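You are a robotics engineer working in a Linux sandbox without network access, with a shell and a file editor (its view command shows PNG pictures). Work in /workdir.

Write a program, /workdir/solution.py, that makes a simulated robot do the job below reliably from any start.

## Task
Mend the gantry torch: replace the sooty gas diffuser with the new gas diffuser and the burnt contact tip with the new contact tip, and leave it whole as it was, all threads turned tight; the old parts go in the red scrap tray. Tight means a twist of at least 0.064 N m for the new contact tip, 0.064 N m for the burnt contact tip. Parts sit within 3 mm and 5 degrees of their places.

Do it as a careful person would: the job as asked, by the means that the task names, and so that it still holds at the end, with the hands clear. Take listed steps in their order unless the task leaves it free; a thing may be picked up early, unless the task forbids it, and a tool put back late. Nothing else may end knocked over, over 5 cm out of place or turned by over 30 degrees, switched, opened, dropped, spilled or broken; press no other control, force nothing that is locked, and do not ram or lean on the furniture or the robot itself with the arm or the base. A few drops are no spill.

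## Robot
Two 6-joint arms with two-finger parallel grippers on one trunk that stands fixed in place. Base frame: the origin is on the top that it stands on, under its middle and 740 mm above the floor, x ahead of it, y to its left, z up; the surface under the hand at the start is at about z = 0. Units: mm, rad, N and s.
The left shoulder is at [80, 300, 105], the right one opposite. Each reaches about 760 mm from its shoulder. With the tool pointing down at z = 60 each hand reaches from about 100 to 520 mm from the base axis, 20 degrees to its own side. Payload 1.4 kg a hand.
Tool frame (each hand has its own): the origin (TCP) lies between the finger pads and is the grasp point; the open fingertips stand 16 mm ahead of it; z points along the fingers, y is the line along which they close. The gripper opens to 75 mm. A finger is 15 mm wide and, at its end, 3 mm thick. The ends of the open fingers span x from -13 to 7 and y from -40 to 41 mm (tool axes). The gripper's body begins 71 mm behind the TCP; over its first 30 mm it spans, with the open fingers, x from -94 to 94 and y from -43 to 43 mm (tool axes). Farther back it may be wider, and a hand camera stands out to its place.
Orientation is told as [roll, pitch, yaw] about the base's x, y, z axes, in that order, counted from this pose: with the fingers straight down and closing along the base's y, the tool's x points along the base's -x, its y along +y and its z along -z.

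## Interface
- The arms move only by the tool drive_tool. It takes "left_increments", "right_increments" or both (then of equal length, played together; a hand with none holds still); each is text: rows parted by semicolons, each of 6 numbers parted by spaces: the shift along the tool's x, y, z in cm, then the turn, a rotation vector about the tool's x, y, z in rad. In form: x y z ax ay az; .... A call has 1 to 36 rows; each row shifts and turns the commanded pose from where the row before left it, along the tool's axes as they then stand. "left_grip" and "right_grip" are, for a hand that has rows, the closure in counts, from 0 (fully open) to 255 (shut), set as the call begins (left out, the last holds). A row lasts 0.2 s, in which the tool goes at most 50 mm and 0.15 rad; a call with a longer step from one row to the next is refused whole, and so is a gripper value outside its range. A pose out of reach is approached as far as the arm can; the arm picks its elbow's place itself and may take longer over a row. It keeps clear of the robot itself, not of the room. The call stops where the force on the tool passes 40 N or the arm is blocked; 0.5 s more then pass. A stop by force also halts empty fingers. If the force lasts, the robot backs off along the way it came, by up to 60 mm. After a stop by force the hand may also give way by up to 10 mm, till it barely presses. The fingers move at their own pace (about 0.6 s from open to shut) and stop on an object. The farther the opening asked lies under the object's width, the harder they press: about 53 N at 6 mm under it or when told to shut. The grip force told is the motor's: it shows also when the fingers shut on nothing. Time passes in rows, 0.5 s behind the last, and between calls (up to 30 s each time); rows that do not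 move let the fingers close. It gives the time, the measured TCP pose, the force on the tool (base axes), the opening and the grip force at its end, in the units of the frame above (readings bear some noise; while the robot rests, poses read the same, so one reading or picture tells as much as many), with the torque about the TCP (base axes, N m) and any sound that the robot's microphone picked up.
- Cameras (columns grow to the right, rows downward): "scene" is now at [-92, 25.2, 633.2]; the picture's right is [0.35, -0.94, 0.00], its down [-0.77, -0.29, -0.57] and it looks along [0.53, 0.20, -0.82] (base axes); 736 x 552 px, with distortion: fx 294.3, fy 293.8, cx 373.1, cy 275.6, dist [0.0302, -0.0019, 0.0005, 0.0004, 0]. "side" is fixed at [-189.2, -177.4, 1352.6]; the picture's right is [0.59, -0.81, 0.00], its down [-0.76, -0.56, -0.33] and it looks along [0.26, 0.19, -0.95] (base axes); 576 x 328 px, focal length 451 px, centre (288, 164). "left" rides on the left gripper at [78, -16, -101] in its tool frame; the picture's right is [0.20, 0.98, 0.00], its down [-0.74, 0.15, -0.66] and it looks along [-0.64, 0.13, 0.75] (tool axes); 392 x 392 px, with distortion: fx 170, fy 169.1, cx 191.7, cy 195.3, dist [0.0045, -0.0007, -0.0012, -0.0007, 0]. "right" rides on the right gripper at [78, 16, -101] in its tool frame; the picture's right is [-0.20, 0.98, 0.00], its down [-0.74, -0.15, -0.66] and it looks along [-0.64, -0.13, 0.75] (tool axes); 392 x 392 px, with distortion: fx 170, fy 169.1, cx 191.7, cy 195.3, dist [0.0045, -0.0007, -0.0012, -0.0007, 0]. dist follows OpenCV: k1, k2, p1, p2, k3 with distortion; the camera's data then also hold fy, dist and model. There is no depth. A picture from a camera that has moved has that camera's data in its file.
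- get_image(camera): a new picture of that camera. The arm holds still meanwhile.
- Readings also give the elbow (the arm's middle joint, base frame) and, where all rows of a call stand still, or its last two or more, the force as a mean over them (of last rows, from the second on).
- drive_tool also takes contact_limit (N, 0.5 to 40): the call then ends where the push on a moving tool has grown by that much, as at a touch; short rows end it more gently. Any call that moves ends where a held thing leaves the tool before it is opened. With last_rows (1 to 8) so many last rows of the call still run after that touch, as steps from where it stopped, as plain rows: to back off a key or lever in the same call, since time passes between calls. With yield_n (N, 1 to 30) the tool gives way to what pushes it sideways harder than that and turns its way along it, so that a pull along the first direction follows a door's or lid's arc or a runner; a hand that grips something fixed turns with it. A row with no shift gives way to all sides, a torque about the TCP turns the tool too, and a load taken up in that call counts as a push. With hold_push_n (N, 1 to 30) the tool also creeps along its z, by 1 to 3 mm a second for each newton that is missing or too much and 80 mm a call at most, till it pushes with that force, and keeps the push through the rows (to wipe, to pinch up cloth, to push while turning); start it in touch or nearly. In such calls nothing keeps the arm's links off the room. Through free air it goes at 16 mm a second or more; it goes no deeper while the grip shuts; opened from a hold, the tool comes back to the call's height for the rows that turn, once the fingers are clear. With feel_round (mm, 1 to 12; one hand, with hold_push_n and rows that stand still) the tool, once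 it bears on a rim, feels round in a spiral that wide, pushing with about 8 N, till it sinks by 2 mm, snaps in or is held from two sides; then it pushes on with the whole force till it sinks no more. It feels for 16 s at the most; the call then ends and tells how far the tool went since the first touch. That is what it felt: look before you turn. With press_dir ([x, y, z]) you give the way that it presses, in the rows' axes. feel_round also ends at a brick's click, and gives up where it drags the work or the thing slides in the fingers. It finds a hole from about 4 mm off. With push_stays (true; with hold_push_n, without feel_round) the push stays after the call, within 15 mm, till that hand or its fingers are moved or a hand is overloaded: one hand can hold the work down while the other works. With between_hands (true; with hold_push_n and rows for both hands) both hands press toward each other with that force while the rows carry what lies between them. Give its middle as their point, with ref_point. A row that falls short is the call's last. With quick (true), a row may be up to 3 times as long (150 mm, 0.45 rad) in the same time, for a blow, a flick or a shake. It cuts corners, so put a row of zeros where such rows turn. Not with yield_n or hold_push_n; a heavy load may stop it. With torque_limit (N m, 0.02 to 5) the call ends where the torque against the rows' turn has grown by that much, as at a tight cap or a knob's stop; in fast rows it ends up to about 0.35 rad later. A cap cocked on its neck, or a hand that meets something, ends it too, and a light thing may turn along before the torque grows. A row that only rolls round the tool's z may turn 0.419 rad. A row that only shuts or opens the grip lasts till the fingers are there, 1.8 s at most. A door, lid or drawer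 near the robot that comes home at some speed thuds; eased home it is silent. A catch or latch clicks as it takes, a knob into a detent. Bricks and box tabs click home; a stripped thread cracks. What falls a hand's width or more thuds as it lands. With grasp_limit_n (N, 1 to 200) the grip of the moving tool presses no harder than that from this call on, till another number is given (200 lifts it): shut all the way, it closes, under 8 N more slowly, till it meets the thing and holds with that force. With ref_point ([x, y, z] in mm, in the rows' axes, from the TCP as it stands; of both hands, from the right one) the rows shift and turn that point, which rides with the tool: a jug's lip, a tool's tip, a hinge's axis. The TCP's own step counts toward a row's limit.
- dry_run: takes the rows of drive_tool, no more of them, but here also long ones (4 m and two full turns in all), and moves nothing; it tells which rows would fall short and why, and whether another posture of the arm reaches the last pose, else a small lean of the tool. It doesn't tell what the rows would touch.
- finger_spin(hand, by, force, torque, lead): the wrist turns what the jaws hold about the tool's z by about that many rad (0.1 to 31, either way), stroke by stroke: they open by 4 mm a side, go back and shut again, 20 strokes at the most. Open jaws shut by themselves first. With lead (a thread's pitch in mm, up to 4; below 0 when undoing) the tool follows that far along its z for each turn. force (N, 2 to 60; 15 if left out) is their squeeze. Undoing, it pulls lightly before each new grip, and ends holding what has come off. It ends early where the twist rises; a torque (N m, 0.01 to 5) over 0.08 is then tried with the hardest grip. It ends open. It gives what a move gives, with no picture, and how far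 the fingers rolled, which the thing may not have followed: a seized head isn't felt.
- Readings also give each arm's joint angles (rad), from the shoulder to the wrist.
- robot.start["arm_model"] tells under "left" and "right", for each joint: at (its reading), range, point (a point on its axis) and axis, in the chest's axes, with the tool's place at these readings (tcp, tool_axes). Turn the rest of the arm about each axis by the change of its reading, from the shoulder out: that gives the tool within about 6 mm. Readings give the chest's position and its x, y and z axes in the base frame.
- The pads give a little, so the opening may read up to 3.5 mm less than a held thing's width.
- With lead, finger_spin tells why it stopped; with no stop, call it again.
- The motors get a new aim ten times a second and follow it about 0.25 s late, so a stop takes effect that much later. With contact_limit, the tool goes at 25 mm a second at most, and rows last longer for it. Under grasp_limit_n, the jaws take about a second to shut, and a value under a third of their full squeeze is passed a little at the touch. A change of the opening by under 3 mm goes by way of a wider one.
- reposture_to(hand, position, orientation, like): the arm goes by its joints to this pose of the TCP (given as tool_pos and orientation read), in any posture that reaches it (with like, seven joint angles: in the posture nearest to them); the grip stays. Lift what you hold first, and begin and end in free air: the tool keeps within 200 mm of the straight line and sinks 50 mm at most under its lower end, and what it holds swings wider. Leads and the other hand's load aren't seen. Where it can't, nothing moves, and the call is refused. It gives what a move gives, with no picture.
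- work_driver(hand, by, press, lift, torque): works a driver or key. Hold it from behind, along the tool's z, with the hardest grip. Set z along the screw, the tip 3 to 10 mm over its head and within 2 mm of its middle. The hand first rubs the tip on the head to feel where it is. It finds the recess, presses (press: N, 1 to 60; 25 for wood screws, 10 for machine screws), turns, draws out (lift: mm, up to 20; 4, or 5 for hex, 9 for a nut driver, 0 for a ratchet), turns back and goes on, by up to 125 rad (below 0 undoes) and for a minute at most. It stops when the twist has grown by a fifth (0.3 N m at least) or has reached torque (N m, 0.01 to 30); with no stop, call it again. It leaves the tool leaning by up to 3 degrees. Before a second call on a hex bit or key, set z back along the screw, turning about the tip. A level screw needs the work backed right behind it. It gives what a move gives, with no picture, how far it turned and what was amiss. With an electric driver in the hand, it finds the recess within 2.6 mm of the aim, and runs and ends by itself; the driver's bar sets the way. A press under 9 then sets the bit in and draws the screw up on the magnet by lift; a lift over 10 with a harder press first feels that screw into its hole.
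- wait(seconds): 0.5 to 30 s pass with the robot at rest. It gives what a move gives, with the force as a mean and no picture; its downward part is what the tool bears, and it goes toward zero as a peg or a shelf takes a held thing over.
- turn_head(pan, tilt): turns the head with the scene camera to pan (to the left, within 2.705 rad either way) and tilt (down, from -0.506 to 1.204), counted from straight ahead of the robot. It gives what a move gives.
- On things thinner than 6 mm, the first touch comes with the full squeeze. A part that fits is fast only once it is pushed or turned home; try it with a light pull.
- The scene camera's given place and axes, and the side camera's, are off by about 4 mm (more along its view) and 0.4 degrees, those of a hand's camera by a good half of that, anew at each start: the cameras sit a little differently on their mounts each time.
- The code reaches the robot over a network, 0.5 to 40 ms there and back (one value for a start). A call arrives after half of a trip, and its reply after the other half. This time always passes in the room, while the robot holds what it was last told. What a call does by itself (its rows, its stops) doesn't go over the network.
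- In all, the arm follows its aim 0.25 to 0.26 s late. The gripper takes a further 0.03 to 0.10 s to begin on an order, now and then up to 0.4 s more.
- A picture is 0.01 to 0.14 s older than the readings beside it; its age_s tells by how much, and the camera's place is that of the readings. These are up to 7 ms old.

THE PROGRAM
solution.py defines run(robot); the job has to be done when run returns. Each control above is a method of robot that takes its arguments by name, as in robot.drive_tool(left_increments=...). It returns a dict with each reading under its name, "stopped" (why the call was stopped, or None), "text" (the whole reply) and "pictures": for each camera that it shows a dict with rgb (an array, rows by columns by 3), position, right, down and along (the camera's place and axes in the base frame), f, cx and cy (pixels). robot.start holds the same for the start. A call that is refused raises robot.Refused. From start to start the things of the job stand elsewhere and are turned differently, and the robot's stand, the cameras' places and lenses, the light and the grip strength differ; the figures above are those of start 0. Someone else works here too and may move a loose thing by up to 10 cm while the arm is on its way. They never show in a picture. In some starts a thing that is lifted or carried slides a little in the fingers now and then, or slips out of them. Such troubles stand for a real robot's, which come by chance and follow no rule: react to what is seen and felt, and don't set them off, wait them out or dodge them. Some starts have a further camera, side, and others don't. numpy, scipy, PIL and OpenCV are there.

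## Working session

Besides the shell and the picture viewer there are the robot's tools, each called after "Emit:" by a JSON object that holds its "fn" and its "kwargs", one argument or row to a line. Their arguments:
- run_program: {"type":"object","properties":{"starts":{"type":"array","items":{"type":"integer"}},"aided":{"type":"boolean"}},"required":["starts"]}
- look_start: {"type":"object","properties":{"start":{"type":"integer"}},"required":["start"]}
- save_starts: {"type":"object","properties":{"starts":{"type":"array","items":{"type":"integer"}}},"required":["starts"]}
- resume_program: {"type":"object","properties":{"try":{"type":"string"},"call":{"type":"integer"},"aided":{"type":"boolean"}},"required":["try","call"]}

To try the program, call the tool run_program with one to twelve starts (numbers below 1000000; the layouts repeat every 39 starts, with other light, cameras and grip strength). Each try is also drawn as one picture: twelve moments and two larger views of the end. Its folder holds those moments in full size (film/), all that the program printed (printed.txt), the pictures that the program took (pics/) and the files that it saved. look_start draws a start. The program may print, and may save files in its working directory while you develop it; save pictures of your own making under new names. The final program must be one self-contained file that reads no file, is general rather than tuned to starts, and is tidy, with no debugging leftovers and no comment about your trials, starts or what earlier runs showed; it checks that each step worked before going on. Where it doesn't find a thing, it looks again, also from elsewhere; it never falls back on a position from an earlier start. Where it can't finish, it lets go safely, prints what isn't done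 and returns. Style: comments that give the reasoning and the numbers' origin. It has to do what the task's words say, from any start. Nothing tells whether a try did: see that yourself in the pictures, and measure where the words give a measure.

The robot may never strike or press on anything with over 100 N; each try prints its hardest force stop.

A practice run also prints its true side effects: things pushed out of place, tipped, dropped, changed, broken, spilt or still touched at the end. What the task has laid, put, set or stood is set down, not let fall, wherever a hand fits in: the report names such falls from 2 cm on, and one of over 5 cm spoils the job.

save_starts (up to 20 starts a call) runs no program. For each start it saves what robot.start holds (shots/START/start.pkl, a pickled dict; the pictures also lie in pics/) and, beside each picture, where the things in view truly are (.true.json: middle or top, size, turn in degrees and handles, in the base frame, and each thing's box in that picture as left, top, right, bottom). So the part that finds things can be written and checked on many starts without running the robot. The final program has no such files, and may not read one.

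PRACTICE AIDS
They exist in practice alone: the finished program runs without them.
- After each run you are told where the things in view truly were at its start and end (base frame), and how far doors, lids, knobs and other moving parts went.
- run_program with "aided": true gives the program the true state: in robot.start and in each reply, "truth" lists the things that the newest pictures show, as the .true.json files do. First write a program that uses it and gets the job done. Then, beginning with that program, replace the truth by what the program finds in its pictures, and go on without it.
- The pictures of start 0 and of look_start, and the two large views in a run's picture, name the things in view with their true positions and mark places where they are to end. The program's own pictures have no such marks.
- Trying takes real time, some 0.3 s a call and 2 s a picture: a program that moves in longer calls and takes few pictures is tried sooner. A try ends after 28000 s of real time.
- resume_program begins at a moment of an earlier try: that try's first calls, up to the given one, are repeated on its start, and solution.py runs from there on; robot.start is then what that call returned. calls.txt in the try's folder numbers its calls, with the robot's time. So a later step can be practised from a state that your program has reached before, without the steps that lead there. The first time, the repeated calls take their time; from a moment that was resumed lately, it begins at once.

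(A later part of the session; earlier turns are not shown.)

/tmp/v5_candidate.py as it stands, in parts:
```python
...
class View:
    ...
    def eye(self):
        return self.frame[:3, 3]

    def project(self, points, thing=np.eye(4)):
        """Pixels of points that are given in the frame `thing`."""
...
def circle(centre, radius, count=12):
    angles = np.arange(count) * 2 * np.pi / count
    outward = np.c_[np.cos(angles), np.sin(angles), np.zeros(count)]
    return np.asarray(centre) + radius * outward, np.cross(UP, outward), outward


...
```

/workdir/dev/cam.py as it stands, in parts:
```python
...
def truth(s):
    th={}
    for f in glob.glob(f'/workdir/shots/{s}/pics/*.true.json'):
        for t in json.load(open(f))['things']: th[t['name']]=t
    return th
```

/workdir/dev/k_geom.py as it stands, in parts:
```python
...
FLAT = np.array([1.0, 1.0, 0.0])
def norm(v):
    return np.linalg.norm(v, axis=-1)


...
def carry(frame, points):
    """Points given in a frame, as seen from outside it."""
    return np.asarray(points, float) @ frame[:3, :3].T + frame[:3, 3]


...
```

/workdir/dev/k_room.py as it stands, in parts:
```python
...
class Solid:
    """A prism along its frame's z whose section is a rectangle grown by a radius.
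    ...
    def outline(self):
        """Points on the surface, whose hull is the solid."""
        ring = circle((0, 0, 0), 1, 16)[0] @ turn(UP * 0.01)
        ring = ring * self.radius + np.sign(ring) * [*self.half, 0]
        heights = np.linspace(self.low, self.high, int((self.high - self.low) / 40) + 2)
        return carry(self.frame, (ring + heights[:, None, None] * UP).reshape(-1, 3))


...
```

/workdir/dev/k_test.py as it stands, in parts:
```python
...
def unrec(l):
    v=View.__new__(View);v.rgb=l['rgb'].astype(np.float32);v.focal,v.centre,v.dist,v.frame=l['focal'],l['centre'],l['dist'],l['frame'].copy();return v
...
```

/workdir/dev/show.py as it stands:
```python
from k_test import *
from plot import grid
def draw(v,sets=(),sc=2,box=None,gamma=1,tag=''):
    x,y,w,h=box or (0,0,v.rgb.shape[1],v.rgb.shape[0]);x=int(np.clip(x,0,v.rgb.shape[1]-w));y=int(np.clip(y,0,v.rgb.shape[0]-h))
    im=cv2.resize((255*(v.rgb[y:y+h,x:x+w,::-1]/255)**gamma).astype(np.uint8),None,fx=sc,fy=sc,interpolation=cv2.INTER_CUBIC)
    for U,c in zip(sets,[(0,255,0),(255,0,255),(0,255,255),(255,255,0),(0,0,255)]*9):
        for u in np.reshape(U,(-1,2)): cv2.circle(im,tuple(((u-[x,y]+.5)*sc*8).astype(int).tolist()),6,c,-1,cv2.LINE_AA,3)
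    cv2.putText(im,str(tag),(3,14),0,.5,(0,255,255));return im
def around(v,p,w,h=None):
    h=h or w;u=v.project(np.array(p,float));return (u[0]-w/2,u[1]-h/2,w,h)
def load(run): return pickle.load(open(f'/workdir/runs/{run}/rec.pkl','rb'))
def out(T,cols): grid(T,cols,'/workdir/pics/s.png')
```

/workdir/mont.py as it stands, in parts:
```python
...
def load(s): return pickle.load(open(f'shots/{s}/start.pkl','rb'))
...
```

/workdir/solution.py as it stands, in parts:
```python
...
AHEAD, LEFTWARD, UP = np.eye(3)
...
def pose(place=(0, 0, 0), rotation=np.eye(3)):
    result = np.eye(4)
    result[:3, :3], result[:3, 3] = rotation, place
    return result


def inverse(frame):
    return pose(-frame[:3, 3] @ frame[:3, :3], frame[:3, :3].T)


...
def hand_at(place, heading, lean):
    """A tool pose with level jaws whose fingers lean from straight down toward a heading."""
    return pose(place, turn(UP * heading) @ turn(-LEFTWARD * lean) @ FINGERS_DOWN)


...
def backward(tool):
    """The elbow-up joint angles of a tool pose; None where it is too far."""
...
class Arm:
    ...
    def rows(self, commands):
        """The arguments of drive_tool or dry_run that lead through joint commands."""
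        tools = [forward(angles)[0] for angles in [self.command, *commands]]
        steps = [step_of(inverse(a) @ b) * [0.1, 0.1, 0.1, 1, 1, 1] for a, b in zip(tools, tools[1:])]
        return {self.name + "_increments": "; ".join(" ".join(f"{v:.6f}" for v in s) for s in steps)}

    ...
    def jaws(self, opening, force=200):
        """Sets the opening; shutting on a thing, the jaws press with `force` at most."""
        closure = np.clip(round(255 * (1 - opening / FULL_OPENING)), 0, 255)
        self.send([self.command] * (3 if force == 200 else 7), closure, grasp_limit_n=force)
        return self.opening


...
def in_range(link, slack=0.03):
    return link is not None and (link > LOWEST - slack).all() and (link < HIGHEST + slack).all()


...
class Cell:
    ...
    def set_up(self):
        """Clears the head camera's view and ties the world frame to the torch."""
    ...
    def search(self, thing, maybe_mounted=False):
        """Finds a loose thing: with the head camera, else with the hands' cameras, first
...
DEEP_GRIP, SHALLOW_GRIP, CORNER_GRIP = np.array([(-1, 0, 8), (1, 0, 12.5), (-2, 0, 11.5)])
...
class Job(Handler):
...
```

```bash
cd /workdir/dev; cat probe_col.py; cat t7.py; cat sol_wrap.py; cat wrap.py; grep -v get_image ../runs/066_start406/calls.txt | sed -n '200,260p' | cut -c1-250
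```

```text
# development only: where the robot begins to refuse poses near its column and post
from wrap import *
import re
def run(robot):
    j=Job(robot);j.set_up();a=j.arms[0];D=[]
    def sweep(centre,bearing,heading,lean,op,z,tag):
        rs=np.arange(230,60,-5.);out=np.array([np.cos(bearing),np.sin(bearing),0])
        H=[hand_at(centre+r*out+z*UP,heading,lean)@pose(-DEEP_GRIP) for r in rs]
        K=[(r,h,backward(inverse(a.shoulder_in_base)@h)) for r,h in zip(rs,H)];K=[k for k in K if in_range(k[2],0)]
        if len(K)<4:return
        try:t=robot.dry_run(**a.rows([k[2] for k in K]))['text']
        except robot.Refused:return
        m=re.search(r'fall short: row ([\d, ]+)',t);bad=[int(x)-1 for x in re.findall(r'\d+',m.group(1))] if m else []
        D.append(dict(tag=tag,bearing=bearing,heading=heading,lean=lean,op=a.opening,K=K,bad=bad,text=t[:300]))
    for op,z in (29,13),(20,20):
        a.jaws(op)
        for b in np.radians((-90,-50,0,45,80) if op==29 else(-70,-25,60)):
            for h in np.radians(np.arange(-120,121,15)):
                for lean in -.5,-.3,-.15,0,.28,.56:sweep(np.array([60,-300,0.]),b,b+h,lean,op,z,'col')
    a.jaws(29)
    for b in np.radians((-80,-40,0)):
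        for h in np.radians(np.arange(-30,211,30)):
            for lean in 0,.28,.56:sweep(np.zeros(3),b,h,lean,29,13,'post')
    pickle.dump(D,open('col.pkl','wb'));print(len(D));print(D[5]['text']);print(D[200]['text'])
# offline planning on all layouts, from the true places
from k_steps import *
from cam import start,truth
import sys,time
np.set_printoptions(precision=1,suppress=True,linewidth=170)
def make(s):
    class R:start=start(s)
    t=truth(s);j=Job(R);N=np.array(t['long copper nozzle']['centre'])*FLAT;j.base=pose(-N);j.fixtures=TORCH+robot_solids(j.base)
    for a in j.arms:a.shoulder=j.base@a.shoulder_in_base;a.link=PARKED[a.name].copy();a.errors*=0
    L=t['leaflet'];r=turn(UP*np.radians(L['yaw']+90));f=pose(np.array(L['centre'])*FLAT-N-96.5*r[:,0],r@turn(LEFTWARD*.35))
    j.leaflet=[Solid(f@pose(80*AHEAD),-10,288,(80,210),6)];j.tray.frame=pose((-10,300,0));j.rack.frame=pose((30,-220,0))
    for p,n in((j.new_tip,'new contact tip'),(j.new_diffuser,'new gas diffuser')):
        c=np.array(t[n]['centre'])-N
        if t[n]['tilt']:
            d={1:-10,4:214,8:-7}[s];p.frame=spun(p.postures[1],np.zeros(3),np.radians(d));p.frame[:2,3]+=(c-p.centre)[:2]
        else:p.frame=pose(c*FLAT+UP*(8 if c[2]>25 else 0))
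    v=View(R.start['pictures']['scene'],j.base@given_pose(R.start['pictures']['scene']));v.rgb[:]=(170,132,98);j.overview=v
    return j
def d(pl):
    if not pl:return 'NONE'
    p=pl[0];ax=p.held[:3,2];return '%s%d/%.2f/%d%s'%(p.arm.name[0],np.degrees(p.way.spin),np.arctan2(-ax[0],-ax[2]),p.cost,'x%d'%len(p.arc) if len(p.arc) else '')
if __name__=='__main__':
  for s in map(int,sys.argv[1:]):
    t0=time.time();j=make(s);o=[]
    p=j.nozzle;pl=j.plans(p,grips_on(p,UPRIGHT_LEANS[:4]),lambda a:j.spots_for(a,p,[pose()]));o.append(d(pl));p.frame=next(j.spots_for(pl[0].arm,p,[pose()]));p.mounted=False;o.append(p.frame[:2,3].astype(int))
    p=j.old_tip;o.append(d(j.turning_plans(p,1,lambda a:j.tray_spots(a,p))));p.frame=None;p.mounted=False
    p=j.old_diffuser;o.append(d(j.plans(p,grips_on(p,UPRIGHT_LEANS[:4]),lambda a:j.tray_spots(a,p))));p.frame=None;p.mounted=False
    for p,tw in((j.new_diffuser,0),(j.new_tip,FIRST_TWIST),(j.nozzle,0)):
        g=lambda a:[p.home];le=grips_on(p,UPRIGHT_LEANS)+grips_on(p,CORNER_LEANS,CORNER_GRIP) if p.standing else grips_on(p,RAISING_LEANS,SHALLOW_GRIP);pl=j.plans(p,le,g,tw);o.append('|'+d(pl))
        if not pl:
            st=j.stages(p,le,g,tw);o.append('stage%d '%len(st)+d(j.plans(p,le if p.standing else grips_on(p,LYING_LEANS,SHALLOW_GRIP),lambda a:st)))
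        p.frame=raised(p.home,p.play);p.mounted=True
        if p is j.new_tip:o.append(d(j.turning_plans(p,-1)))
    o.append(d(j.plans(p,grips_on(p,(.15,.28,.42)),lambda a:[p.home])))
    print(s,*o,'%ds'%(time.time()-t0),flush=True)
import sys
sys.path.insert(0,'/workdir/dev')
from wrap import run
# development only: logs what the job does, records the hand pictures with believed poses
import os
os.environ['OMP_NUM_THREADS']='1'
from k_steps import *
import k_arm,k_cell,k_job,k_steps,pickle,time,traceback
np.set_printoptions(precision=1,suppress=True,linewidth=200)
cv2.setNumThreads(1)
LOG=None;REC=[];J=[None];TRUTH={};NCALL=[0];NOW=[0.]
NAMES={'nozzle':'long copper nozzle','scrap tray':'red scrap tray'}
def log(*a):
    print('%4d %4.0f'%(NCALL[0],NOW[0]),*a,file=LOG,flush=True)
class Spy:
    def __init__(s,r):s._r=r;s.start=r.start;s.Refused=r.Refused
    def __getattr__(s,n):
        f=getattr(s._r,n)
        def g(**k):
            try:r=f(**k)
            except s.Refused as e:log('REFUSED',n,e);raise
            finally:NCALL[0]+=1
            if 'time' in r:NOW[0]=r['time']
            if n=='get_image' and r.get('truth'):
                TRUTH.clear();TRUTH.update({t['name']:t for t in r['truth'] if 'centre' in t})
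            h=[l for l in r.get('text','').split('\n') if 'heard' in l or 'leant' in l]
            if h or r.get('stopped'):log('   !!',n,h,r.get('stopped'))
            if n=='drive_tool' and 'out of reach' in r['text']:log('   oor:',r['text'][r['text'].index('out of reach'):][40:170].replace('\n',' '))
            if n=='dry_run' and 'fall short' in r['text']:log('   dry:',r['text'][:150].replace('\n',' '))
            return r
        return g
def where(a):
    h=a.hand;return '%s %s h%d l%.2f o%.1f'%(a.name[0],h[:3,3],np.degrees(heading_of(h)),np.arccos(-h[2,2]),a.opening)
def tw(name):
    t=TRUTH.get(NAMES.get(name,name));j=J[0]
    if not t or j.base is None:return None
    N=getattr(j,'N',None)
    return np.array(t['centre'])-N if N is not None else carry(j.base,t['centre'])
def hook(cls,name,after=None,before=None):
    f=getattr(cls,name)
    def g(self,*a,**k):
        if before:log(name,before(self,*a,**k))
        r=f(self,*a,**k)
        if after:
            m=after(self,r,*a,**k)
            if m is not None:log(name,m)
        return r
    setattr(cls,name,g)
def rec(j,arm,view,tag):
    REC.append(dict(tag=tag,n=NCALL[0],h=arm and arm.name,rgb=view.rgb.astype(np.uint8),focal=view.focal,centre=view.centre,dist=view.dist,frame=view.frame.copy(),
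      hand=arm and arm.hand,opening=arm and arm.opening,link=arm and arm.link.copy(),load=arm and arm.load and arm.load.name,held=arm and arm.held,
      things={t.name:t.frame for t in j.things},truth={k:(tw(k),v['yaw'],v['tilt']) for k,v in TRUTH.items()}))
def st(j,r,arm,view):
    rec(j,arm,view,'look');S=arm.camera_slopes();d=np.sqrt(np.trace((S@arm.doubt@S.T)[:3,:3]))
    m='#%d %s %s sd%.1f'%(len(REC)-1,r,where(arm),d)
    if arm.load and tw(arm.load.name) is not None:m+=' load err %s'%(carry(arm.hand@arm.held,arm.load.middle)-tw(arm.load.name))
    return m
hook(Cell,'sight_torch',st)
def se(j,r,view,thing,arm=None):
    t=tw(thing.name)
    if not r:return '%s NO (true %s)'%(thing.name,t)
    return '%s %s %s fit%.2f err %s'%(thing.name,thing.centre,'up' if thing.frame[2,2]>.7 else 'lying%d'%np.degrees(np.arctan2(thing.frame[1,2],thing.frame[0,2])),thing.fit,t is not None and thing.centre-t)
hook(Cell,'sees',se)
hook(Cell,'survey',lambda j,r,*a:rec(j,None,j.overview,'survey') or '#%d'%(len(REC)-1))
hook(Cell,'search',before=lambda j,t,*a:t.name)
hook(Handler,'approach',lambda j,r,p,pl:'%s cost%d op%d arc%d %s'%(p.name,r.cost,r.opening,len(r.arc),where(r.arm)))
hook(Handler,'shut_on',lambda j,r,a,p,*k:where(a)+' F%s'%np.array(a.reply[a.name+'_ft_force']))
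hook(Handler,'lift',lambda j,r,a,p,*k,**kw:where(a))
def ml(j,r,a,v):
    t=tw(a.load.name);return '%s %d -> err %s'%(j.fitted[0]*[1,1,1,57,57,57],j.fitted[1],t is not None and carry(a.hand@a.held,a.load.middle)-t)
hook(Handler,'measure_load',ml)
hook(Handler,'bring',lambda j,r,a,*k,**kw:'%s goal %s'%(where(a),r[0][:3,3]))
hook(Handler,'let_go',before=lambda j,a,p,away:where(a)+' foot %s F%s'%((a.hand@a.held)[:3,3] if a.load else '',np.array(a.reply[a.name+'_ft_force'])))
hook(Job,'holds_fast',lambda j,r,a:'%s rose %.1f %s'%(r,j.rose,where(a)))
hook(Job,'swing_back',before=lambda j,p,arc:where(p.arm)+' tw %s'%getattr(j,'twists',''))
hook(Job,'foot_height',lambda j,r,a:'%s F%s'%((a.hand@a.held)[:3,3],np.array(a.reply[a.name+'_ft_force'])))
hook(Job,'holder_bare',lambda j,r,*a:'%s %.2f'%(r,j.cool))
hook(Job,'check_on_torch',lambda j,r,*a:'%.2f'%j.share)
hook(Job,'check_scrapped',lambda j,r,*a:'%.2f'%j.share)
hook(Job,'tighten',lambda j,r,*a:'%s friction %.2f'%(j.twists,j.friction))
hook(Job,'fit_nozzle',lambda j,r,*a:'%s %d'%(j.fitted[0]*[1,1,1,57,57,57],j.fitted[1]))
_settle=Arm.settle
def settle(a,hand,within=.6,point=(0,0,0),**k):
    M=[];f=a.follow
    def g(*x,**y):M.append(carry(hand,point)-carry(a.hand,point));f(*x,**y)
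    a.follow=g
    try:_settle(a,hand,within,point,**k)
    finally:
        del a.follow
        if len(M)>6:log('settle',*M,carry(hand,point)-carry(a.hand,point))
Arm.settle=settle
_follow=Arm.follow;RL={};MISS=[]
def follow(a,*x,**k):
    l0=a.link.copy();_follow(a,*x,**k);RL.setdefault(a.name,[]).append(a.rest_lead.copy())
    MISS.append(dict(n=NCALL[0],arm=a.name,free=k.get('free',True),site='>'.join([s.name for s in traceback.extract_stack()[:-1] if 'k_' in s.filename][2:]),miss=(a.chain(x[0][-1])[0]-a.hand)[:3,3],short=x[0][-1]-a.link,rest=a.rest_lead.copy(),lead=a.lead.copy(),start=l0,link=a.link.copy(),command=a.command.copy(),text=a.reply['text']))
Arm.follow=follow
for n in 'prepare take_nozzle_off fit_diffuser fit_tip fit_nozzle recover'.split():hook(Job,n,before=lambda j:'========')
hook(Job,'scrap',before=lambda j,p:'======== '+p.name)
_init=Trouble.__init__
def ti(s,*a):_init(s,*a);log('TROUBLE',*a)
Trouble.__init__=ti
def run(robot):
    global LOG
    LOG=open('log.txt','w');t0=time.process_time()
    j=J[0]=Job(Spy(robot))
    for t in robot.start.get('truth') or []:
        if t['name']=='long copper nozzle':j.N=np.array(t['centre'])*FLAT
    try:j.run()
    except Exception:traceback.print_exc(file=LOG);print('CRASH',traceback.format_exc()[-600:])
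    finally:
        for n,r in RL.items():log('rest_lead',n,np.min(r,0)*1e3,np.max(r,0)*1e3)
        pickle.dump(MISS,open('miss.pkl','wb'));pickle.dump(REC,open('rec.pkl','wb'));print('calls',NCALL[0],'pics',len(REC),'time',NOW[0],'cpu %d'%(time.process_time()-t0))
230 506.0 s drive_tool
231 508.1 s dry_run
232 508.1 s dry_run
233 513.7 s drive_tool
235 513.9 s dry_run
236 513.9 s dry_run
237 513.9 s dry_run
238 515.5 s drive_tool
240 515.5 s dry_run
241 521.1 s drive_tool
242 521.2 s dry_run
243 528.9 s drive_tool
244 530.0 s drive_tool
246 530.2 s dry_run
247 538.0 s drive_tool
248 539.1 s drive_tool
249 541.0 s dry_run
250 541.0 s dry_run
251 546.7 s drive_tool
253 546.9 s dry_run
254 546.9 s dry_run
255 547.0 s dry_run
256 548.5 s drive_tool
258 548.6 s dry_run
259 554.3 s drive_tool
260 554.4 s dry_run
261 562.1 s drive_tool
262 563.2 s drive_tool
264 565.4 s wait
265 565.5 s dry_run
266 573.2 s drive_tool
267 574.3 s drive_tool
269 576.9 s dry_run
270 576.9 s dry_run
271 582.5 s drive_tool
273 582.6 s dry_run
274 582.7 s dry_run
275 582.7 s dry_run
276 584.2 s drive_tool
278 584.3 s dry_run
279 590.0 s drive_tool
280 590.1 s dry_run
281 597.9 s drive_tool
282 598.6 s drive_tool
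284 598.8 s dry_run
285 606.5 s drive_tool
286 607.2 s drive_tool
287 609.5 s dry_run
288 609.5 s dry_run
289 615.2 s drive_tool
291 615.4 s dry_run
292 615.5 s dry_run
293 615.5 s dry_run
294 617.2 s drive_tool
296 617.3 s dry_run
297 623.0 s drive_tool
298 623.1 s dry_run
299 630.9 s drive_tool
300 631.6 s drive_tool
302 631.8 s dry_run
303 639.5 s drive_tool
```

```bash
cd /workdir/runs/066_start406; ls pics | grep png | tr '\n' ' '; cat /workdir/dev/v.py; cat /workdir/dev/sheet.py; cat /workdir/dev/sm.py
```

```text
000_left.png 000_right.png 000_scene.png 000_side.png 010_scene.png 014_right.png 018_right.png 023_right.png 031_left.png 035_left.png 040_left.png 044_scene.png 049_right.png 057_right.png 061_right.png 072_scene.png 073_scene.png 078_right.png 113_right.png 148_right.png 188_right.png 195_right.png 199_scene.png 203_right.png 214_right.png 220_right.png 225_scene.png 229_right.png 235_right.png 240_right.png 247_left.png 255_right.png 260_right.png 266_left.png 274_right.png 279_right.png 285_left.png 293_right.png 298_right.png 304_left.png 310_scene.png 314_right.png 319_right.png 325_left.png 333_right.png 338_right.png 344_left.png 352_right.png 357_right.png 363_left.png 371_right.png 376_right.png 382_left.png 390_right.png 395_right.png 401_left.png 406_scene.png 410_right.png 415_right.png 420_left.png 423_left.png 426_scene.png 430_right.png 435_right.png 440_left.png 443_left.png 446_scene.png 450_right.png 455_right.png 460_left.png 463_left.png 466_scene.png 469_right.png 472_right.png 477_left.png 480_left.png 487_right.png 492_right.png 497_right.png 502_left.png 508_left.png 513_left.png 518_right.png 523_right.png 528_right.png 533_left.png 538_left.png 543_left.png 548_scene.png 552_right.png 557_right.png 562_left.png 565_left.png 568_scene.png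 572_right.png 577_right.png 582_left.png 585_left.png 588_scene.png 592_right.png 597_right.png 602_left.png 605_left.png 608_scene.png 611_right.png 614_right.png 619_left.png 622_left.png 627_right.png 632_right.png 638_right.png 643_left.png 648_left.png 653_left.png 658_right.png 663_right.png 668_right.png 674_left.png 679_left.png 684_left.png 688_scene.png 692_right.png 697_right.png 702_left.png 705_left.png 708_scene.png 712_right.png 717_right.png 722_left.png 725_left.png 728_scene.png 732_right.png 737_right.png 742_left.png 745_left.png 748_scene.png 751_right.png 754_right.png 759_left.png 762_left.png 768_right.png 774_right.png 781_right.png 786_left.png 791_left.png 796_left.png 801_right.png 810_scene.png 813_right.png 816_right.png 821_left.png 824_left.png 830_right.png 836_right.png 843_right.png 848_left.png 853_left.png 858_left.png 863_right.png # v.py run idx[:box] ...   draws recorded views with the believed things
from k_steps import *
from show import draw,load,out,unrec,around
import sys,glob
def runs(n):
    n,s=n.split('_');return f'{int(n):03d}_start{s}'
PROF={'nozzle':NOZZLE,'burnt contact tip':TIP,'new contact tip':TIP,'sooty gas diffuser':DIFFUSER,'new gas diffuser':DIFFUSER}
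if __name__=='__main__':
  T=[]
  for a in sys.argv[1:]:
    if a[0]=='r':L=load(runs(a[1:]));continue
    i,*z=a.split(':');l=L[int(i)];v=unrec(l);S=[]
    F=dict(l['things'])
    if l['load']:F[l['load']]=l['hand']@l['held']
    for n,f in F.items():
        if f is not None and n in PROF:
            try:S.append(v.project(silhouette(PROF[n],carry(inverse(f),v.eye),5)[0],f))
            except Exception:pass
    if z:
        q=z[0].split(',');w=int(q[-1]);p=np.array(q[:3],float) if len(q)>1 else carry(l['hand'],(0,0,10))
        T.append(cv2.resize(draw(v,S,max(1,480//w),around(v,p,w),.8,a),(480,480)))
    else:T.append(cv2.resize(draw(v,S,2,None,.8,a),(480,480)))
  out(T,min(len(T),3))
import sys,glob,numpy as np,cv2,os
# usage: sheet.py out scale cols files...
out,sc,cols=sys.argv[1],float(sys.argv[2]),int(sys.argv[3]);T=[]
for f in sys.argv[4:]:
    im=cv2.imread(f);im=cv2.resize(im,None,fx=sc,fy=sc,interpolation=cv2.INTER_CUBIC if sc>1 else cv2.INTER_AREA)
    cv2.putText(im,os.path.basename(f)[:-4],(4,16),0,0.55,(0,255,255),1);T.append(im)
H=max(t.shape[0] for t in T);W=max(t.shape[1] for t in T)
T=[cv2.copyMakeBorder(t,0,H-t.shape[0],0,W-t.shape[1],0) for t in T]
while len(T)%cols:T.append(T[0]*0)
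cv2.imwrite(out,np.vstack([np.hstack(T[i:i+cols]) for i in range(0,len(T),cols)]))
# sm.py run : short summary of each start of a run
import sys,glob,re,pickle,numpy as np
np.set_printoptions(precision=1,suppress=True,linewidth=200)
for r in sys.argv[1:]:
  for d in sorted(glob.glob('/workdir/runs/%03d_start*'%int(r))):
    T=open(d+'/log.txt').read().replace('np.float64','');L=pickle.load(open(d+'/rec.pkl','rb'))
    def sec(a,b):
        m=re.search(a+r' ========(.*?)(%s ========|\Z)'%b,T,re.S);return m.group(1) if m else ''
    def tr(s):return len(set(re.findall(r'^ *(\d+) +\d+ foot_height',s,re.M)))
    heard=re.findall(r"heard: ([^']*)'",T)
    t=L[-1]['truth'];nz=t.get('long copper nozzle')
    print(d[-11:],'tries',tr(sec('fit_diffuser','fit_tip')),tr(sec('fit_tip','fit_nozzle')),tr(sec('fit_nozzle','xxx')),heard,re.findall(r'tighten (.*)',T),re.findall(r'fit_nozzle \[(.*)\]',T)[-1:] and re.findall(r'fit_nozzle \[(.*)\]',T)[-1].split()[2],nz and nz[1:],re.findall('TROUBLE (.*)',T),'oor',T.count('oor:'),'dry',T.count('dry:'),'settle',T.count('settle'))
```

```bash
cd /workdir/runs/066_start406/pics; python3 /workdir/dev/sheet.py /workdir/pics/s.png 1.2 3 229_right.png 235_right.png 240_right.png 247_left.png 497_right.png 523_right.png; python3 - <<'E'
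import cv2,numpy as np
T=[]
for f in '010','044','072','199','225':
    im=cv2.imread(f+'_scene.png')[270:400,400:560];im=cv2.resize(im,None,fx=3,fy=3,interpolation=cv2.INTER_CUBIC);cv2.putText(im,f,(4,16),0,.6,(0,255,255),1);T.append(im)
T.append(T[0]*0)
cv2.imwrite('/workdir/pics/s2.png',np.vstack([np.hstack(T[:3]),np.hstack(T[3:])]))
E
```

```text
(no output)
```

View /workdir/pics/s.png

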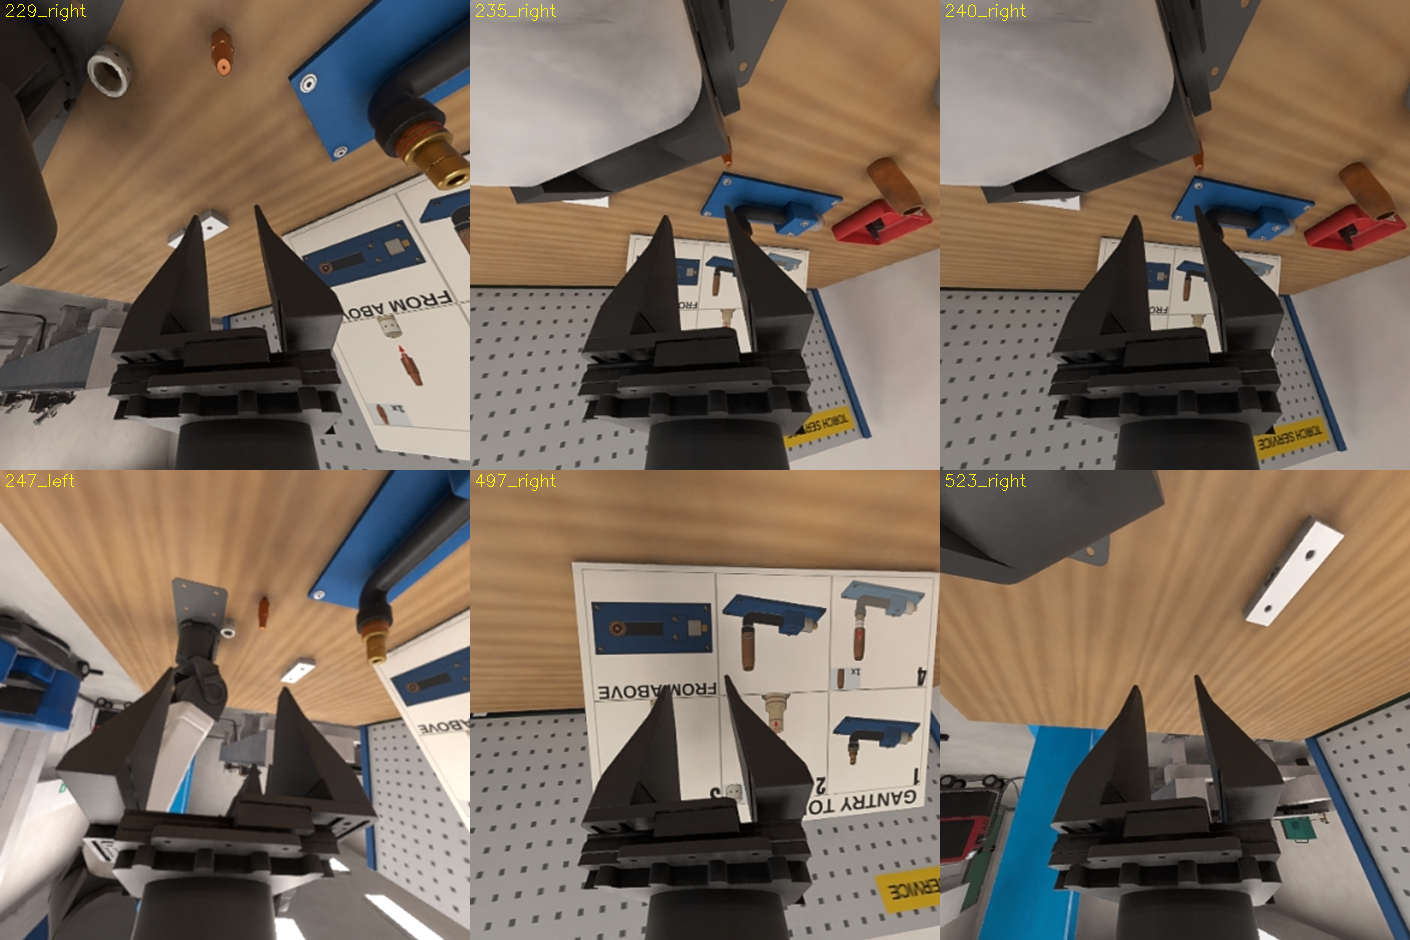

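View /workdir/pics/s2.png

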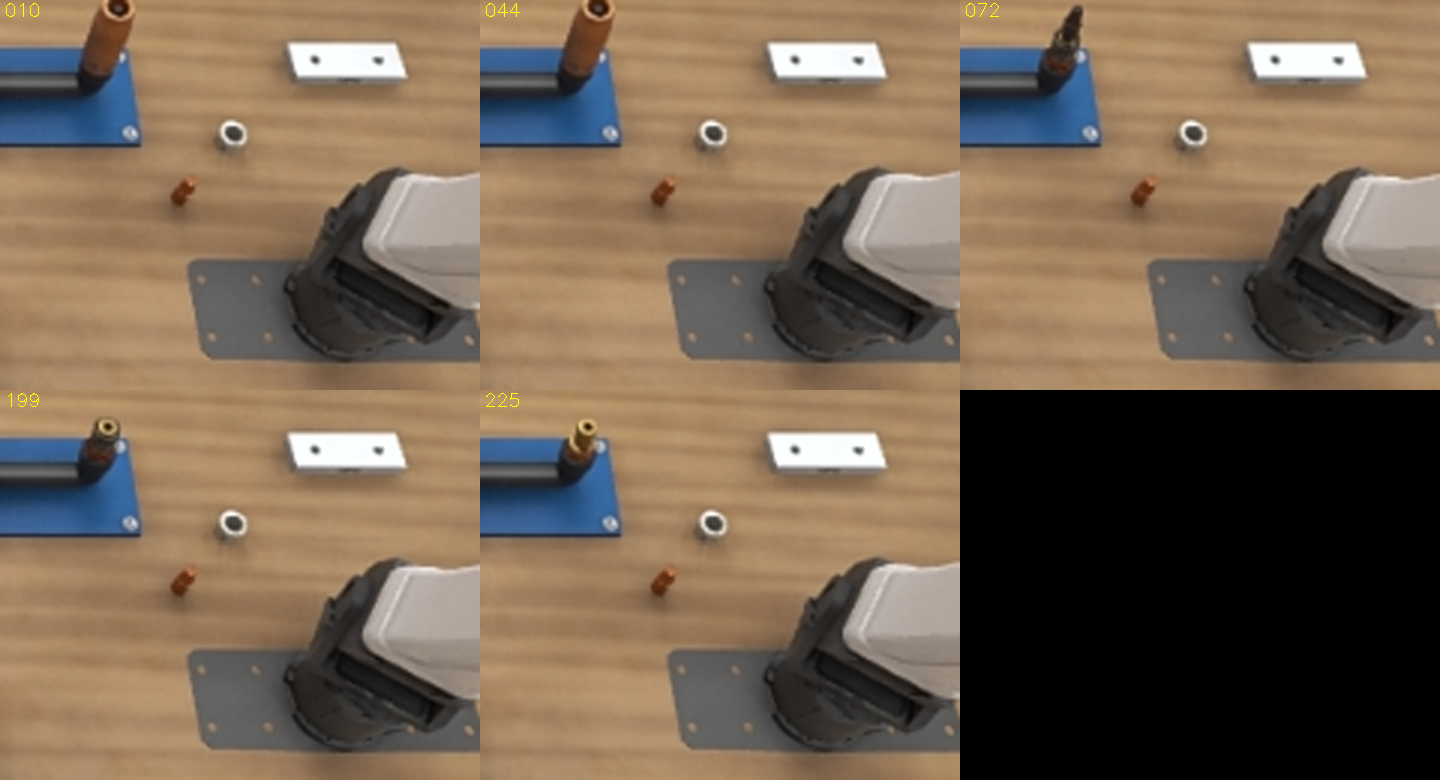

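```bash
cd /workdir/dev; cat > probe_col2.py <<'E'
# development only: which hand poses the robot allows close to the right column
from wrap import *
import re
def run(robot):
    j=Job(robot);j.set_up();D=[]
    C=np.array([60,-300,0.])
    for a in j.arms:a.jaws(29)
    def sweep(a,bearing,heading,lean,z):
        rs=np.arange(150,44,-5.);out=np.array([np.cos(bearing),np.sin(bearing),0])
        H=[hand_at(C+r*out+z*UP,heading,lean)@pose(-CORNER_GRIP) for r in rs]
        K=[(r,h,backward(inverse(a.shoulder_in_base)@h)) for r,h in zip(rs,H)];K=[k for k in K if in_range(k[2],0.08)]
        if len(K)<2:return
        try:t=robot.dry_run(**a.rows([k[2] for k in K]))['text']
        except robot.Refused:return
        m=re.search(r'fall short: row ([\d, ]+)',t);bad=[int(x)-1 for x in re.findall(r'\d+',m.group(1))] if m else []
        D.append(dict(arm=a.name,bearing=bearing,heading=heading,lean=lean,K=K,bad=bad,text=t[:500]))
    for b in np.radians((42,0,80,-40)):
        for h in np.radians(np.arange(-180,180,15)):
            for lean in -.8,-.5,-.25,0,.28,.56,.85,1.1:sweep(j.arms[0],b,h,lean,13)
        for h in np.radians(np.arange(-165,-29,15)):
            for lean in .28,.56,.85,1.0,1.15:sweep(j.arms[1],b,h,lean,13)
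    pickle.dump(D,open('col.pkl','wb'));print(len(D))
E
printf "import sys\nsys.path.insert(0,'/workdir/dev')\nfrom probe_col2 import run\n" > ../solution.py
```

```text
(no output)
```

Emit:
{"fn": "run_program", "kwargs": {
  "starts": [406],
  "aided": true
}}

```text
start 406: the program ran to its end; ended at 29 s after 664 calls; force stops 0; side effects: none; picture: runs/067_start406/film.png
truly, at the start (base frame, mm): new gas diffuser middle [189.0, -250.0, 10.0], turned -127.0 degrees; new contact tip middle [140.0, -201.0, 23.0], turned -16.0 degrees; long copper nozzle middle [230.0, -140.0, 103.0], turned -90.0 degrees; scrap top [220.0, 160.0, 4.0], turned -90.0 degrees; red scrap tray middle [220.0, 160.0, 16.0], turned -90.0 degrees; leaflet middle [459.0, -74.0, 133.0], turned -91.0 degrees
truly, at the end (base frame, mm): new gas diffuser middle [189.0, -250.0, 10.0], turned -127.0 degrees; new contact tip middle [140.0, -201.0, 23.0], turned -16.0 degrees; long copper nozzle middle [230.0, -140.0, 103.0], turned -90.0 degrees; scrap top [220.0, 160.0, 4.0], turned -90.0 degrees; red scrap tray middle [220.0, 160.0, 16.0], turned -90.0 degrees; leaflet middle [459.0, -74.0, 133.0], turned -91.0 degrees
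   0    0 sees scrap tray [ -8.2 300.7  16. ] up fit0.95 err False
   0    0 sees tip rack [  31.1 -221.4    8. ] up fit0.95 err False
   0    0 sees new contact tip [-89.1 -61.9  22.5] up fit0.90 err False
   0    0 sees new gas diffuser [ -40.1 -110.5   10. ] up fit0.95 err False
   0    0 survey #0
654
```

```bash
cd /workdir/dev; cp solution_v5.py ../solution.py; python3 - <<'E'
import pickle,numpy as np,glob
D=pickle.load(open(sorted(glob.glob('/workdir/runs/*_start406/col.pkl'))[-1],'rb'))
for arm in 'right','left':
  for b in sorted({d['bearing'] for d in D}):
    R=[]
    for d in D:
        if d['arm']==arm and d['bearing']==b:
            ok=[k for i,k in enumerate(d['K']) if i not in d['bad']]
            if ok:R.append((ok[-1][0],round(np.degrees(d['heading'])),d['lean'],d['K'][-1][0],np.round(ok[-1][2],2).tolist()))
    R.sort();print(arm,round(np.degrees(b)));[print('   ',r) for r in R[:6]]
print([d['text'] for d in D if d['arm']=='left' and d['bad']][:2])
E
```

```text
right -40
    (np.float64(70.0), -45, -0.8, np.float64(45.0), [-0.76, 0.37, 2.3, 1.26, 0.02, -0.02])
    (np.float64(70.0), -30, -0.8, np.float64(45.0), [-0.58, 0.37, 2.31, 1.26, -0.04, 0.04])
    (np.float64(75.0), -60, -0.8, np.float64(45.0), [-0.93, 0.38, 2.3, 1.26, 0.08, -0.08])
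    (np.float64(75.0), -15, -0.8, np.float64(45.0), [-0.4, 0.37, 2.3, 1.26, -0.1, 0.1])
    (np.float64(80.0), -60, -0.5, np.float64(45.0), [-0.91, 0.06, 2.41, 1.17, 0.07, -0.12])
    (np.float64(80.0), 0, -0.8, np.float64(45.0), [-0.23, 0.36, 2.32, 1.25, -0.17, 0.16])
right 0
    (np.float64(50.0), -45, -0.8, np.float64(45.0), [-0.6, 0.28, 2.44, 1.21, 0.13, -0.13])
    (np.float64(55.0), -60, -0.8, np.float64(45.0), [-0.79, 0.27, 2.46, 1.2, 0.18, -0.18])
    (np.float64(55.0), -45, -0.5, np.float64(45.0), [-0.55, -0.07, 2.54, 1.16, 0.11, -0.21])
    (np.float64(55.0), -30, -0.8, np.float64(45.0), [-0.39, 0.32, 2.39, 1.23, 0.1, -0.09])
    (np.float64(60.0), -15, -0.8, np.float64(45.0), [-0.19, 0.34, 2.35, 1.24, 0.05, -0.05])
    (np.float64(65.0), -75, -0.8, np.float64(45.0), [-0.96, 0.24, 2.49, 1.18, 0.25, -0.25])
right 42
    (np.float64(50.0), 0, -0.8, np.float64(45.0), [0.17, 0.29, 2.43, 1.21, 0.12, -0.12])
    (np.float64(55.0), -15, -0.8, np.float64(45.0), [-0.02, 0.27, 2.45, 1.2, 0.17, -0.17])
    (np.float64(60.0), -30, -0.8, np.float64(45.0), [-0.21, 0.25, 2.49, 1.18, 0.22, -0.22])
    (np.float64(60.0), 0, -0.5, np.float64(45.0), [0.24, -0.05, 2.52, 1.16, 0.11, -0.21])
    (np.float64(60.0), 15, -0.8, np.float64(45.0), [0.39, 0.33, 2.37, 1.24, 0.09, -0.09])
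    (np.float64(65.0), -45, -0.8, np.float64(45.0), [-0.4, 0.21, 2.54, 1.16, 0.27, -0.28])
right 80
    (np.float64(100.0), 60, -0.8, np.float64(45.0), [1.18, 0.45, 2.19, 1.31, 0.1, -0.09])
    (np.float64(105.0), 45, -0.8, np.float64(45.0), [1.03, 0.44, 2.2, 1.29, 0.17, -0.17])
    (np.float64(110.0), 60, -0.5, np.float64(45.0), [1.21, 0.16, 2.3, 1.18, 0.08, -0.15])
    (np.float64(115.0), 30, -0.8, np.float64(45.0), [0.89, 0.42, 2.22, 1.27, 0.26, -0.26])
    (np.float64(115.0), 45, -0.5, np.float64(45.0), [1.08, 0.15, 2.31, 1.17, 0.14, -0.26])
    (np.float64(115.0), 60, -0.25, np.float64(45.0), [1.25, -0.1, 2.41, 1.08, 0.05, -0.2])
left -40
    (np.float64(110.0), -120, 1.15, np.float64(45.0), [-1.29, 1.13, 0.9, 0.12, -0.72, -0.4])
    (np.float64(120.0), -105, 1.0, np.float64(45.0), [-1.35, 1.12, 0.81, 0.26, -0.4, -0.28])
    (np.float64(120.0), -105, 1.15, np.float64(45.0), [-1.33, 1.04, 1.1, -0.1, -0.45, -0.22])
    (np.float64(135.0), -90, 1.0, np.float64(45.0), [-1.39, 1.12, 0.83, 0.2, -0.15, -0.1])
    (np.float64(140.0), -90, 1.15, np.float64(45.0), [-1.38, 1.05, 1.09, -0.14, -0.18, -0.08])
left 0
    (np.float64(55.0), -135, 1.15, np.float64(45.0), [-1.26, 0.93, 1.23, 0.18, -0.94, -0.67])
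    (np.float64(70.0), -120, 1.15, np.float64(45.0), [-1.28, 0.82, 1.5, -0.16, -0.73, -0.41])
    (np.float64(75.0), -135, 1.0, np.float64(45.0), [-1.26, 1.01, 0.95, 0.56, -0.85, -0.81])
    (np.float64(85.0), -120, 1.0, np.float64(45.0), [-1.28, 0.86, 1.29, 0.18, -0.66, -0.52])
    (np.float64(85.0), -105, 1.15, np.float64(45.0), [-1.31, 0.75, 1.65, -0.35, -0.47, -0.23])
    (np.float64(90.0), -135, 0.85, np.float64(45.0), [-1.27, 1.19, 0.53, 0.94, -0.73, -0.9])
left 42
    (np.float64(75.0), -135, 1.15, np.float64(45.0), [-1.23, 0.76, 1.55, 0.07, -0.97, -0.71])
    (np.float64(80.0), -135, 1.0, np.float64(45.0), [-1.26, 0.76, 1.42, 0.35, -0.85, -0.82])
    (np.float64(80.0), -120, 1.15, np.float64(45.0), [-1.27, 0.64, 1.82, -0.3, -0.74, -0.42])
    (np.float64(85.0), -135, 0.85, np.float64(45.0), [-1.28, 0.8, 1.27, 0.58, -0.72, -0.88])
    (np.float64(85.0), -120, 1.0, np.float64(45.0), [-1.29, 0.64, 1.68, 0.0, -0.65, -0.51])
    (np.float64(90.0), -120, 0.85, np.float64(45.0), [-1.31, 0.67, 1.52, 0.27, -0.56, -0.58])
left 80
    (np.float64(105.0), -120, 1.15, np.float64(45.0), [-1.33, 0.47, 2.12, -0.47, -0.68, -0.37])
    (np.float64(110.0), -135, 1.15, np.float64(45.0), [-1.27, 0.54, 1.94, -0.14, -0.94, -0.66])
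    (np.float64(110.0), -120, 1.0, np.float64(45.0), [-1.36, 0.44, 2.01, -0.17, -0.6, -0.46])
    (np.float64(110.0), -105, 1.0, np.float64(45.0), [-1.43, 0.39, 2.13, -0.33, -0.34, -0.23])
    (np.float64(110.0), -105, 1.15, np.float64(45.0), [-1.41, 0.41, 2.26, -0.64, -0.38, -0.18])
    (np.float64(115.0), -135, 1.0, np.float64(45.0), [-1.3, 0.52, 1.84, 0.13, -0.82, -0.76])
['left hand would fall short: row 1, 2 (row 1: joint 4 at its end (1 is at the shoulder); short by 527.0 mm and 2.531 rad; another posture of the arm reaches the last pose)', 'left hand would fall short: row 1, 2, 3, 4, 5, 6, 7, 8, 9, 10, 11, 12 (row 1: joint 4 at its end (1 is at the shoulder); short by 548.0 mm and 2.618 rad; no clear posture reaches the last pose from here; it does with the tool turned by [-0.227, 0.087, 0.105] rad about the base axes)']
```

```bash
cd /workdir/dev; cat show.py; cat > t41.py <<'E'
# views of the right column from logged runs, with candidate circles
from k_steps import *
from show import draw,load,out,unrec,around
import glob,pickle
T=[];C=[]
for d in sorted(glob.glob('/workdir/runs/06[045]_start*/rec.pkl'))+sorted(glob.glob('/workdir/runs/05[2-9]_start*/rec.pkl')):
    L=pickle.load(open(d,'rb'));s=int(d.split('start')[1].split('/')[0])
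    from cam import truth
    N=np.array(truth(s%39)['long copper nozzle']['centre'])*FLAT
    for i,l in enumerate(L):
        if l['h'] and i>7:
            v=unrec(l)
            for y in -300,300:
                c=np.array([60,y,30.])-N;q=carry(inverse(v.frame),c)
                if q[2]>0 and max(abs(q[:2]))<.85*q[2] and norm((v.eye-c)*FLAT)>.8*v.eye[2]:C.append((norm(q),d,i,c,l))
C.sort(key=lambda e:e[0]);print([(int(e[0]),e[1][14:26],e[2],e[4]['h']) for e in C[:20]])
for e in C[:18:3]:
    v=unrec(e[4]);c=e[3]*FLAT
    S=[v.project(circle(c+z*UP,r,40)[0]) for z,r in((6,40),(60,40))]+[v.project(Solid(pose(c),0,6,(40,104)).outline())]
    T.append(cv2.resize(draw(v,S,3,around(v,c+40*UP,200),1.,e[1][14:26]),(560,560)))
out(T,3)
E
python3 t41.py
```

```text
from k_test import *
from plot import grid
def draw(v,sets=(),sc=2,box=None,gamma=1,tag=''):
    x,y,w,h=box or (0,0,v.rgb.shape[1],v.rgb.shape[0]);x=int(np.clip(x,0,v.rgb.shape[1]-w));y=int(np.clip(y,0,v.rgb.shape[0]-h))
    im=cv2.resize((255*(v.rgb[y:y+h,x:x+w,::-1]/255)**gamma).astype(np.uint8),None,fx=sc,fy=sc,interpolation=cv2.INTER_CUBIC)
    for U,c in zip(sets,[(0,255,0),(255,0,255),(0,255,255),(255,255,0),(0,0,255)]*9):
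        for u in np.reshape(U,(-1,2)): cv2.circle(im,tuple(((u-[x,y]+.5)*sc*8).astype(int).tolist()),6,c,-1,cv2.LINE_AA,3)
    cv2.putText(im,str(tag),(3,14),0,.5,(0,255,255));return im
def around(v,p,w,h=None):
    h=h or w;u=v.project(np.array(p,float));return (u[0]-w/2,u[1]-h/2,w,h)
def load(run): return pickle.load(open(f'/workdir/runs/{run}/rec.pkl','rb'))
def out(T,cols): grid(T,cols,'/workdir/pics/s.png')
[(211, '052_start148', 24, 'right'), (218, '052_start150', 17, 'left'), (219, '052_start150', 16, 'left'), (284, '054_start277', 35, 'right'), (287, '056_start167', 27, 'right'), (290, '065_start340', 31, 'right'), (291, '060_start313', 36, 'left'), (299, '060_start322', 38, 'right'), (300, '056_start167', 30, 'right'), (302, '060_start313', 35, 'left'), (305, '060_start313', 27, 'left'), (306, '056_start167', 26, 'right'), (309, '054_start277', 34, 'right'), (310, '054_start238', 37, 'right'), (319, '056_start167', 29, 'right'), (324, '060_start313', 26, 'left'), (326, '060_start313', 37, 'left'), (356, '052_start141', 47, 'left'), (356, '065_start333', 10, 'left'), (359, '065_start333', 44, 'left')]
```

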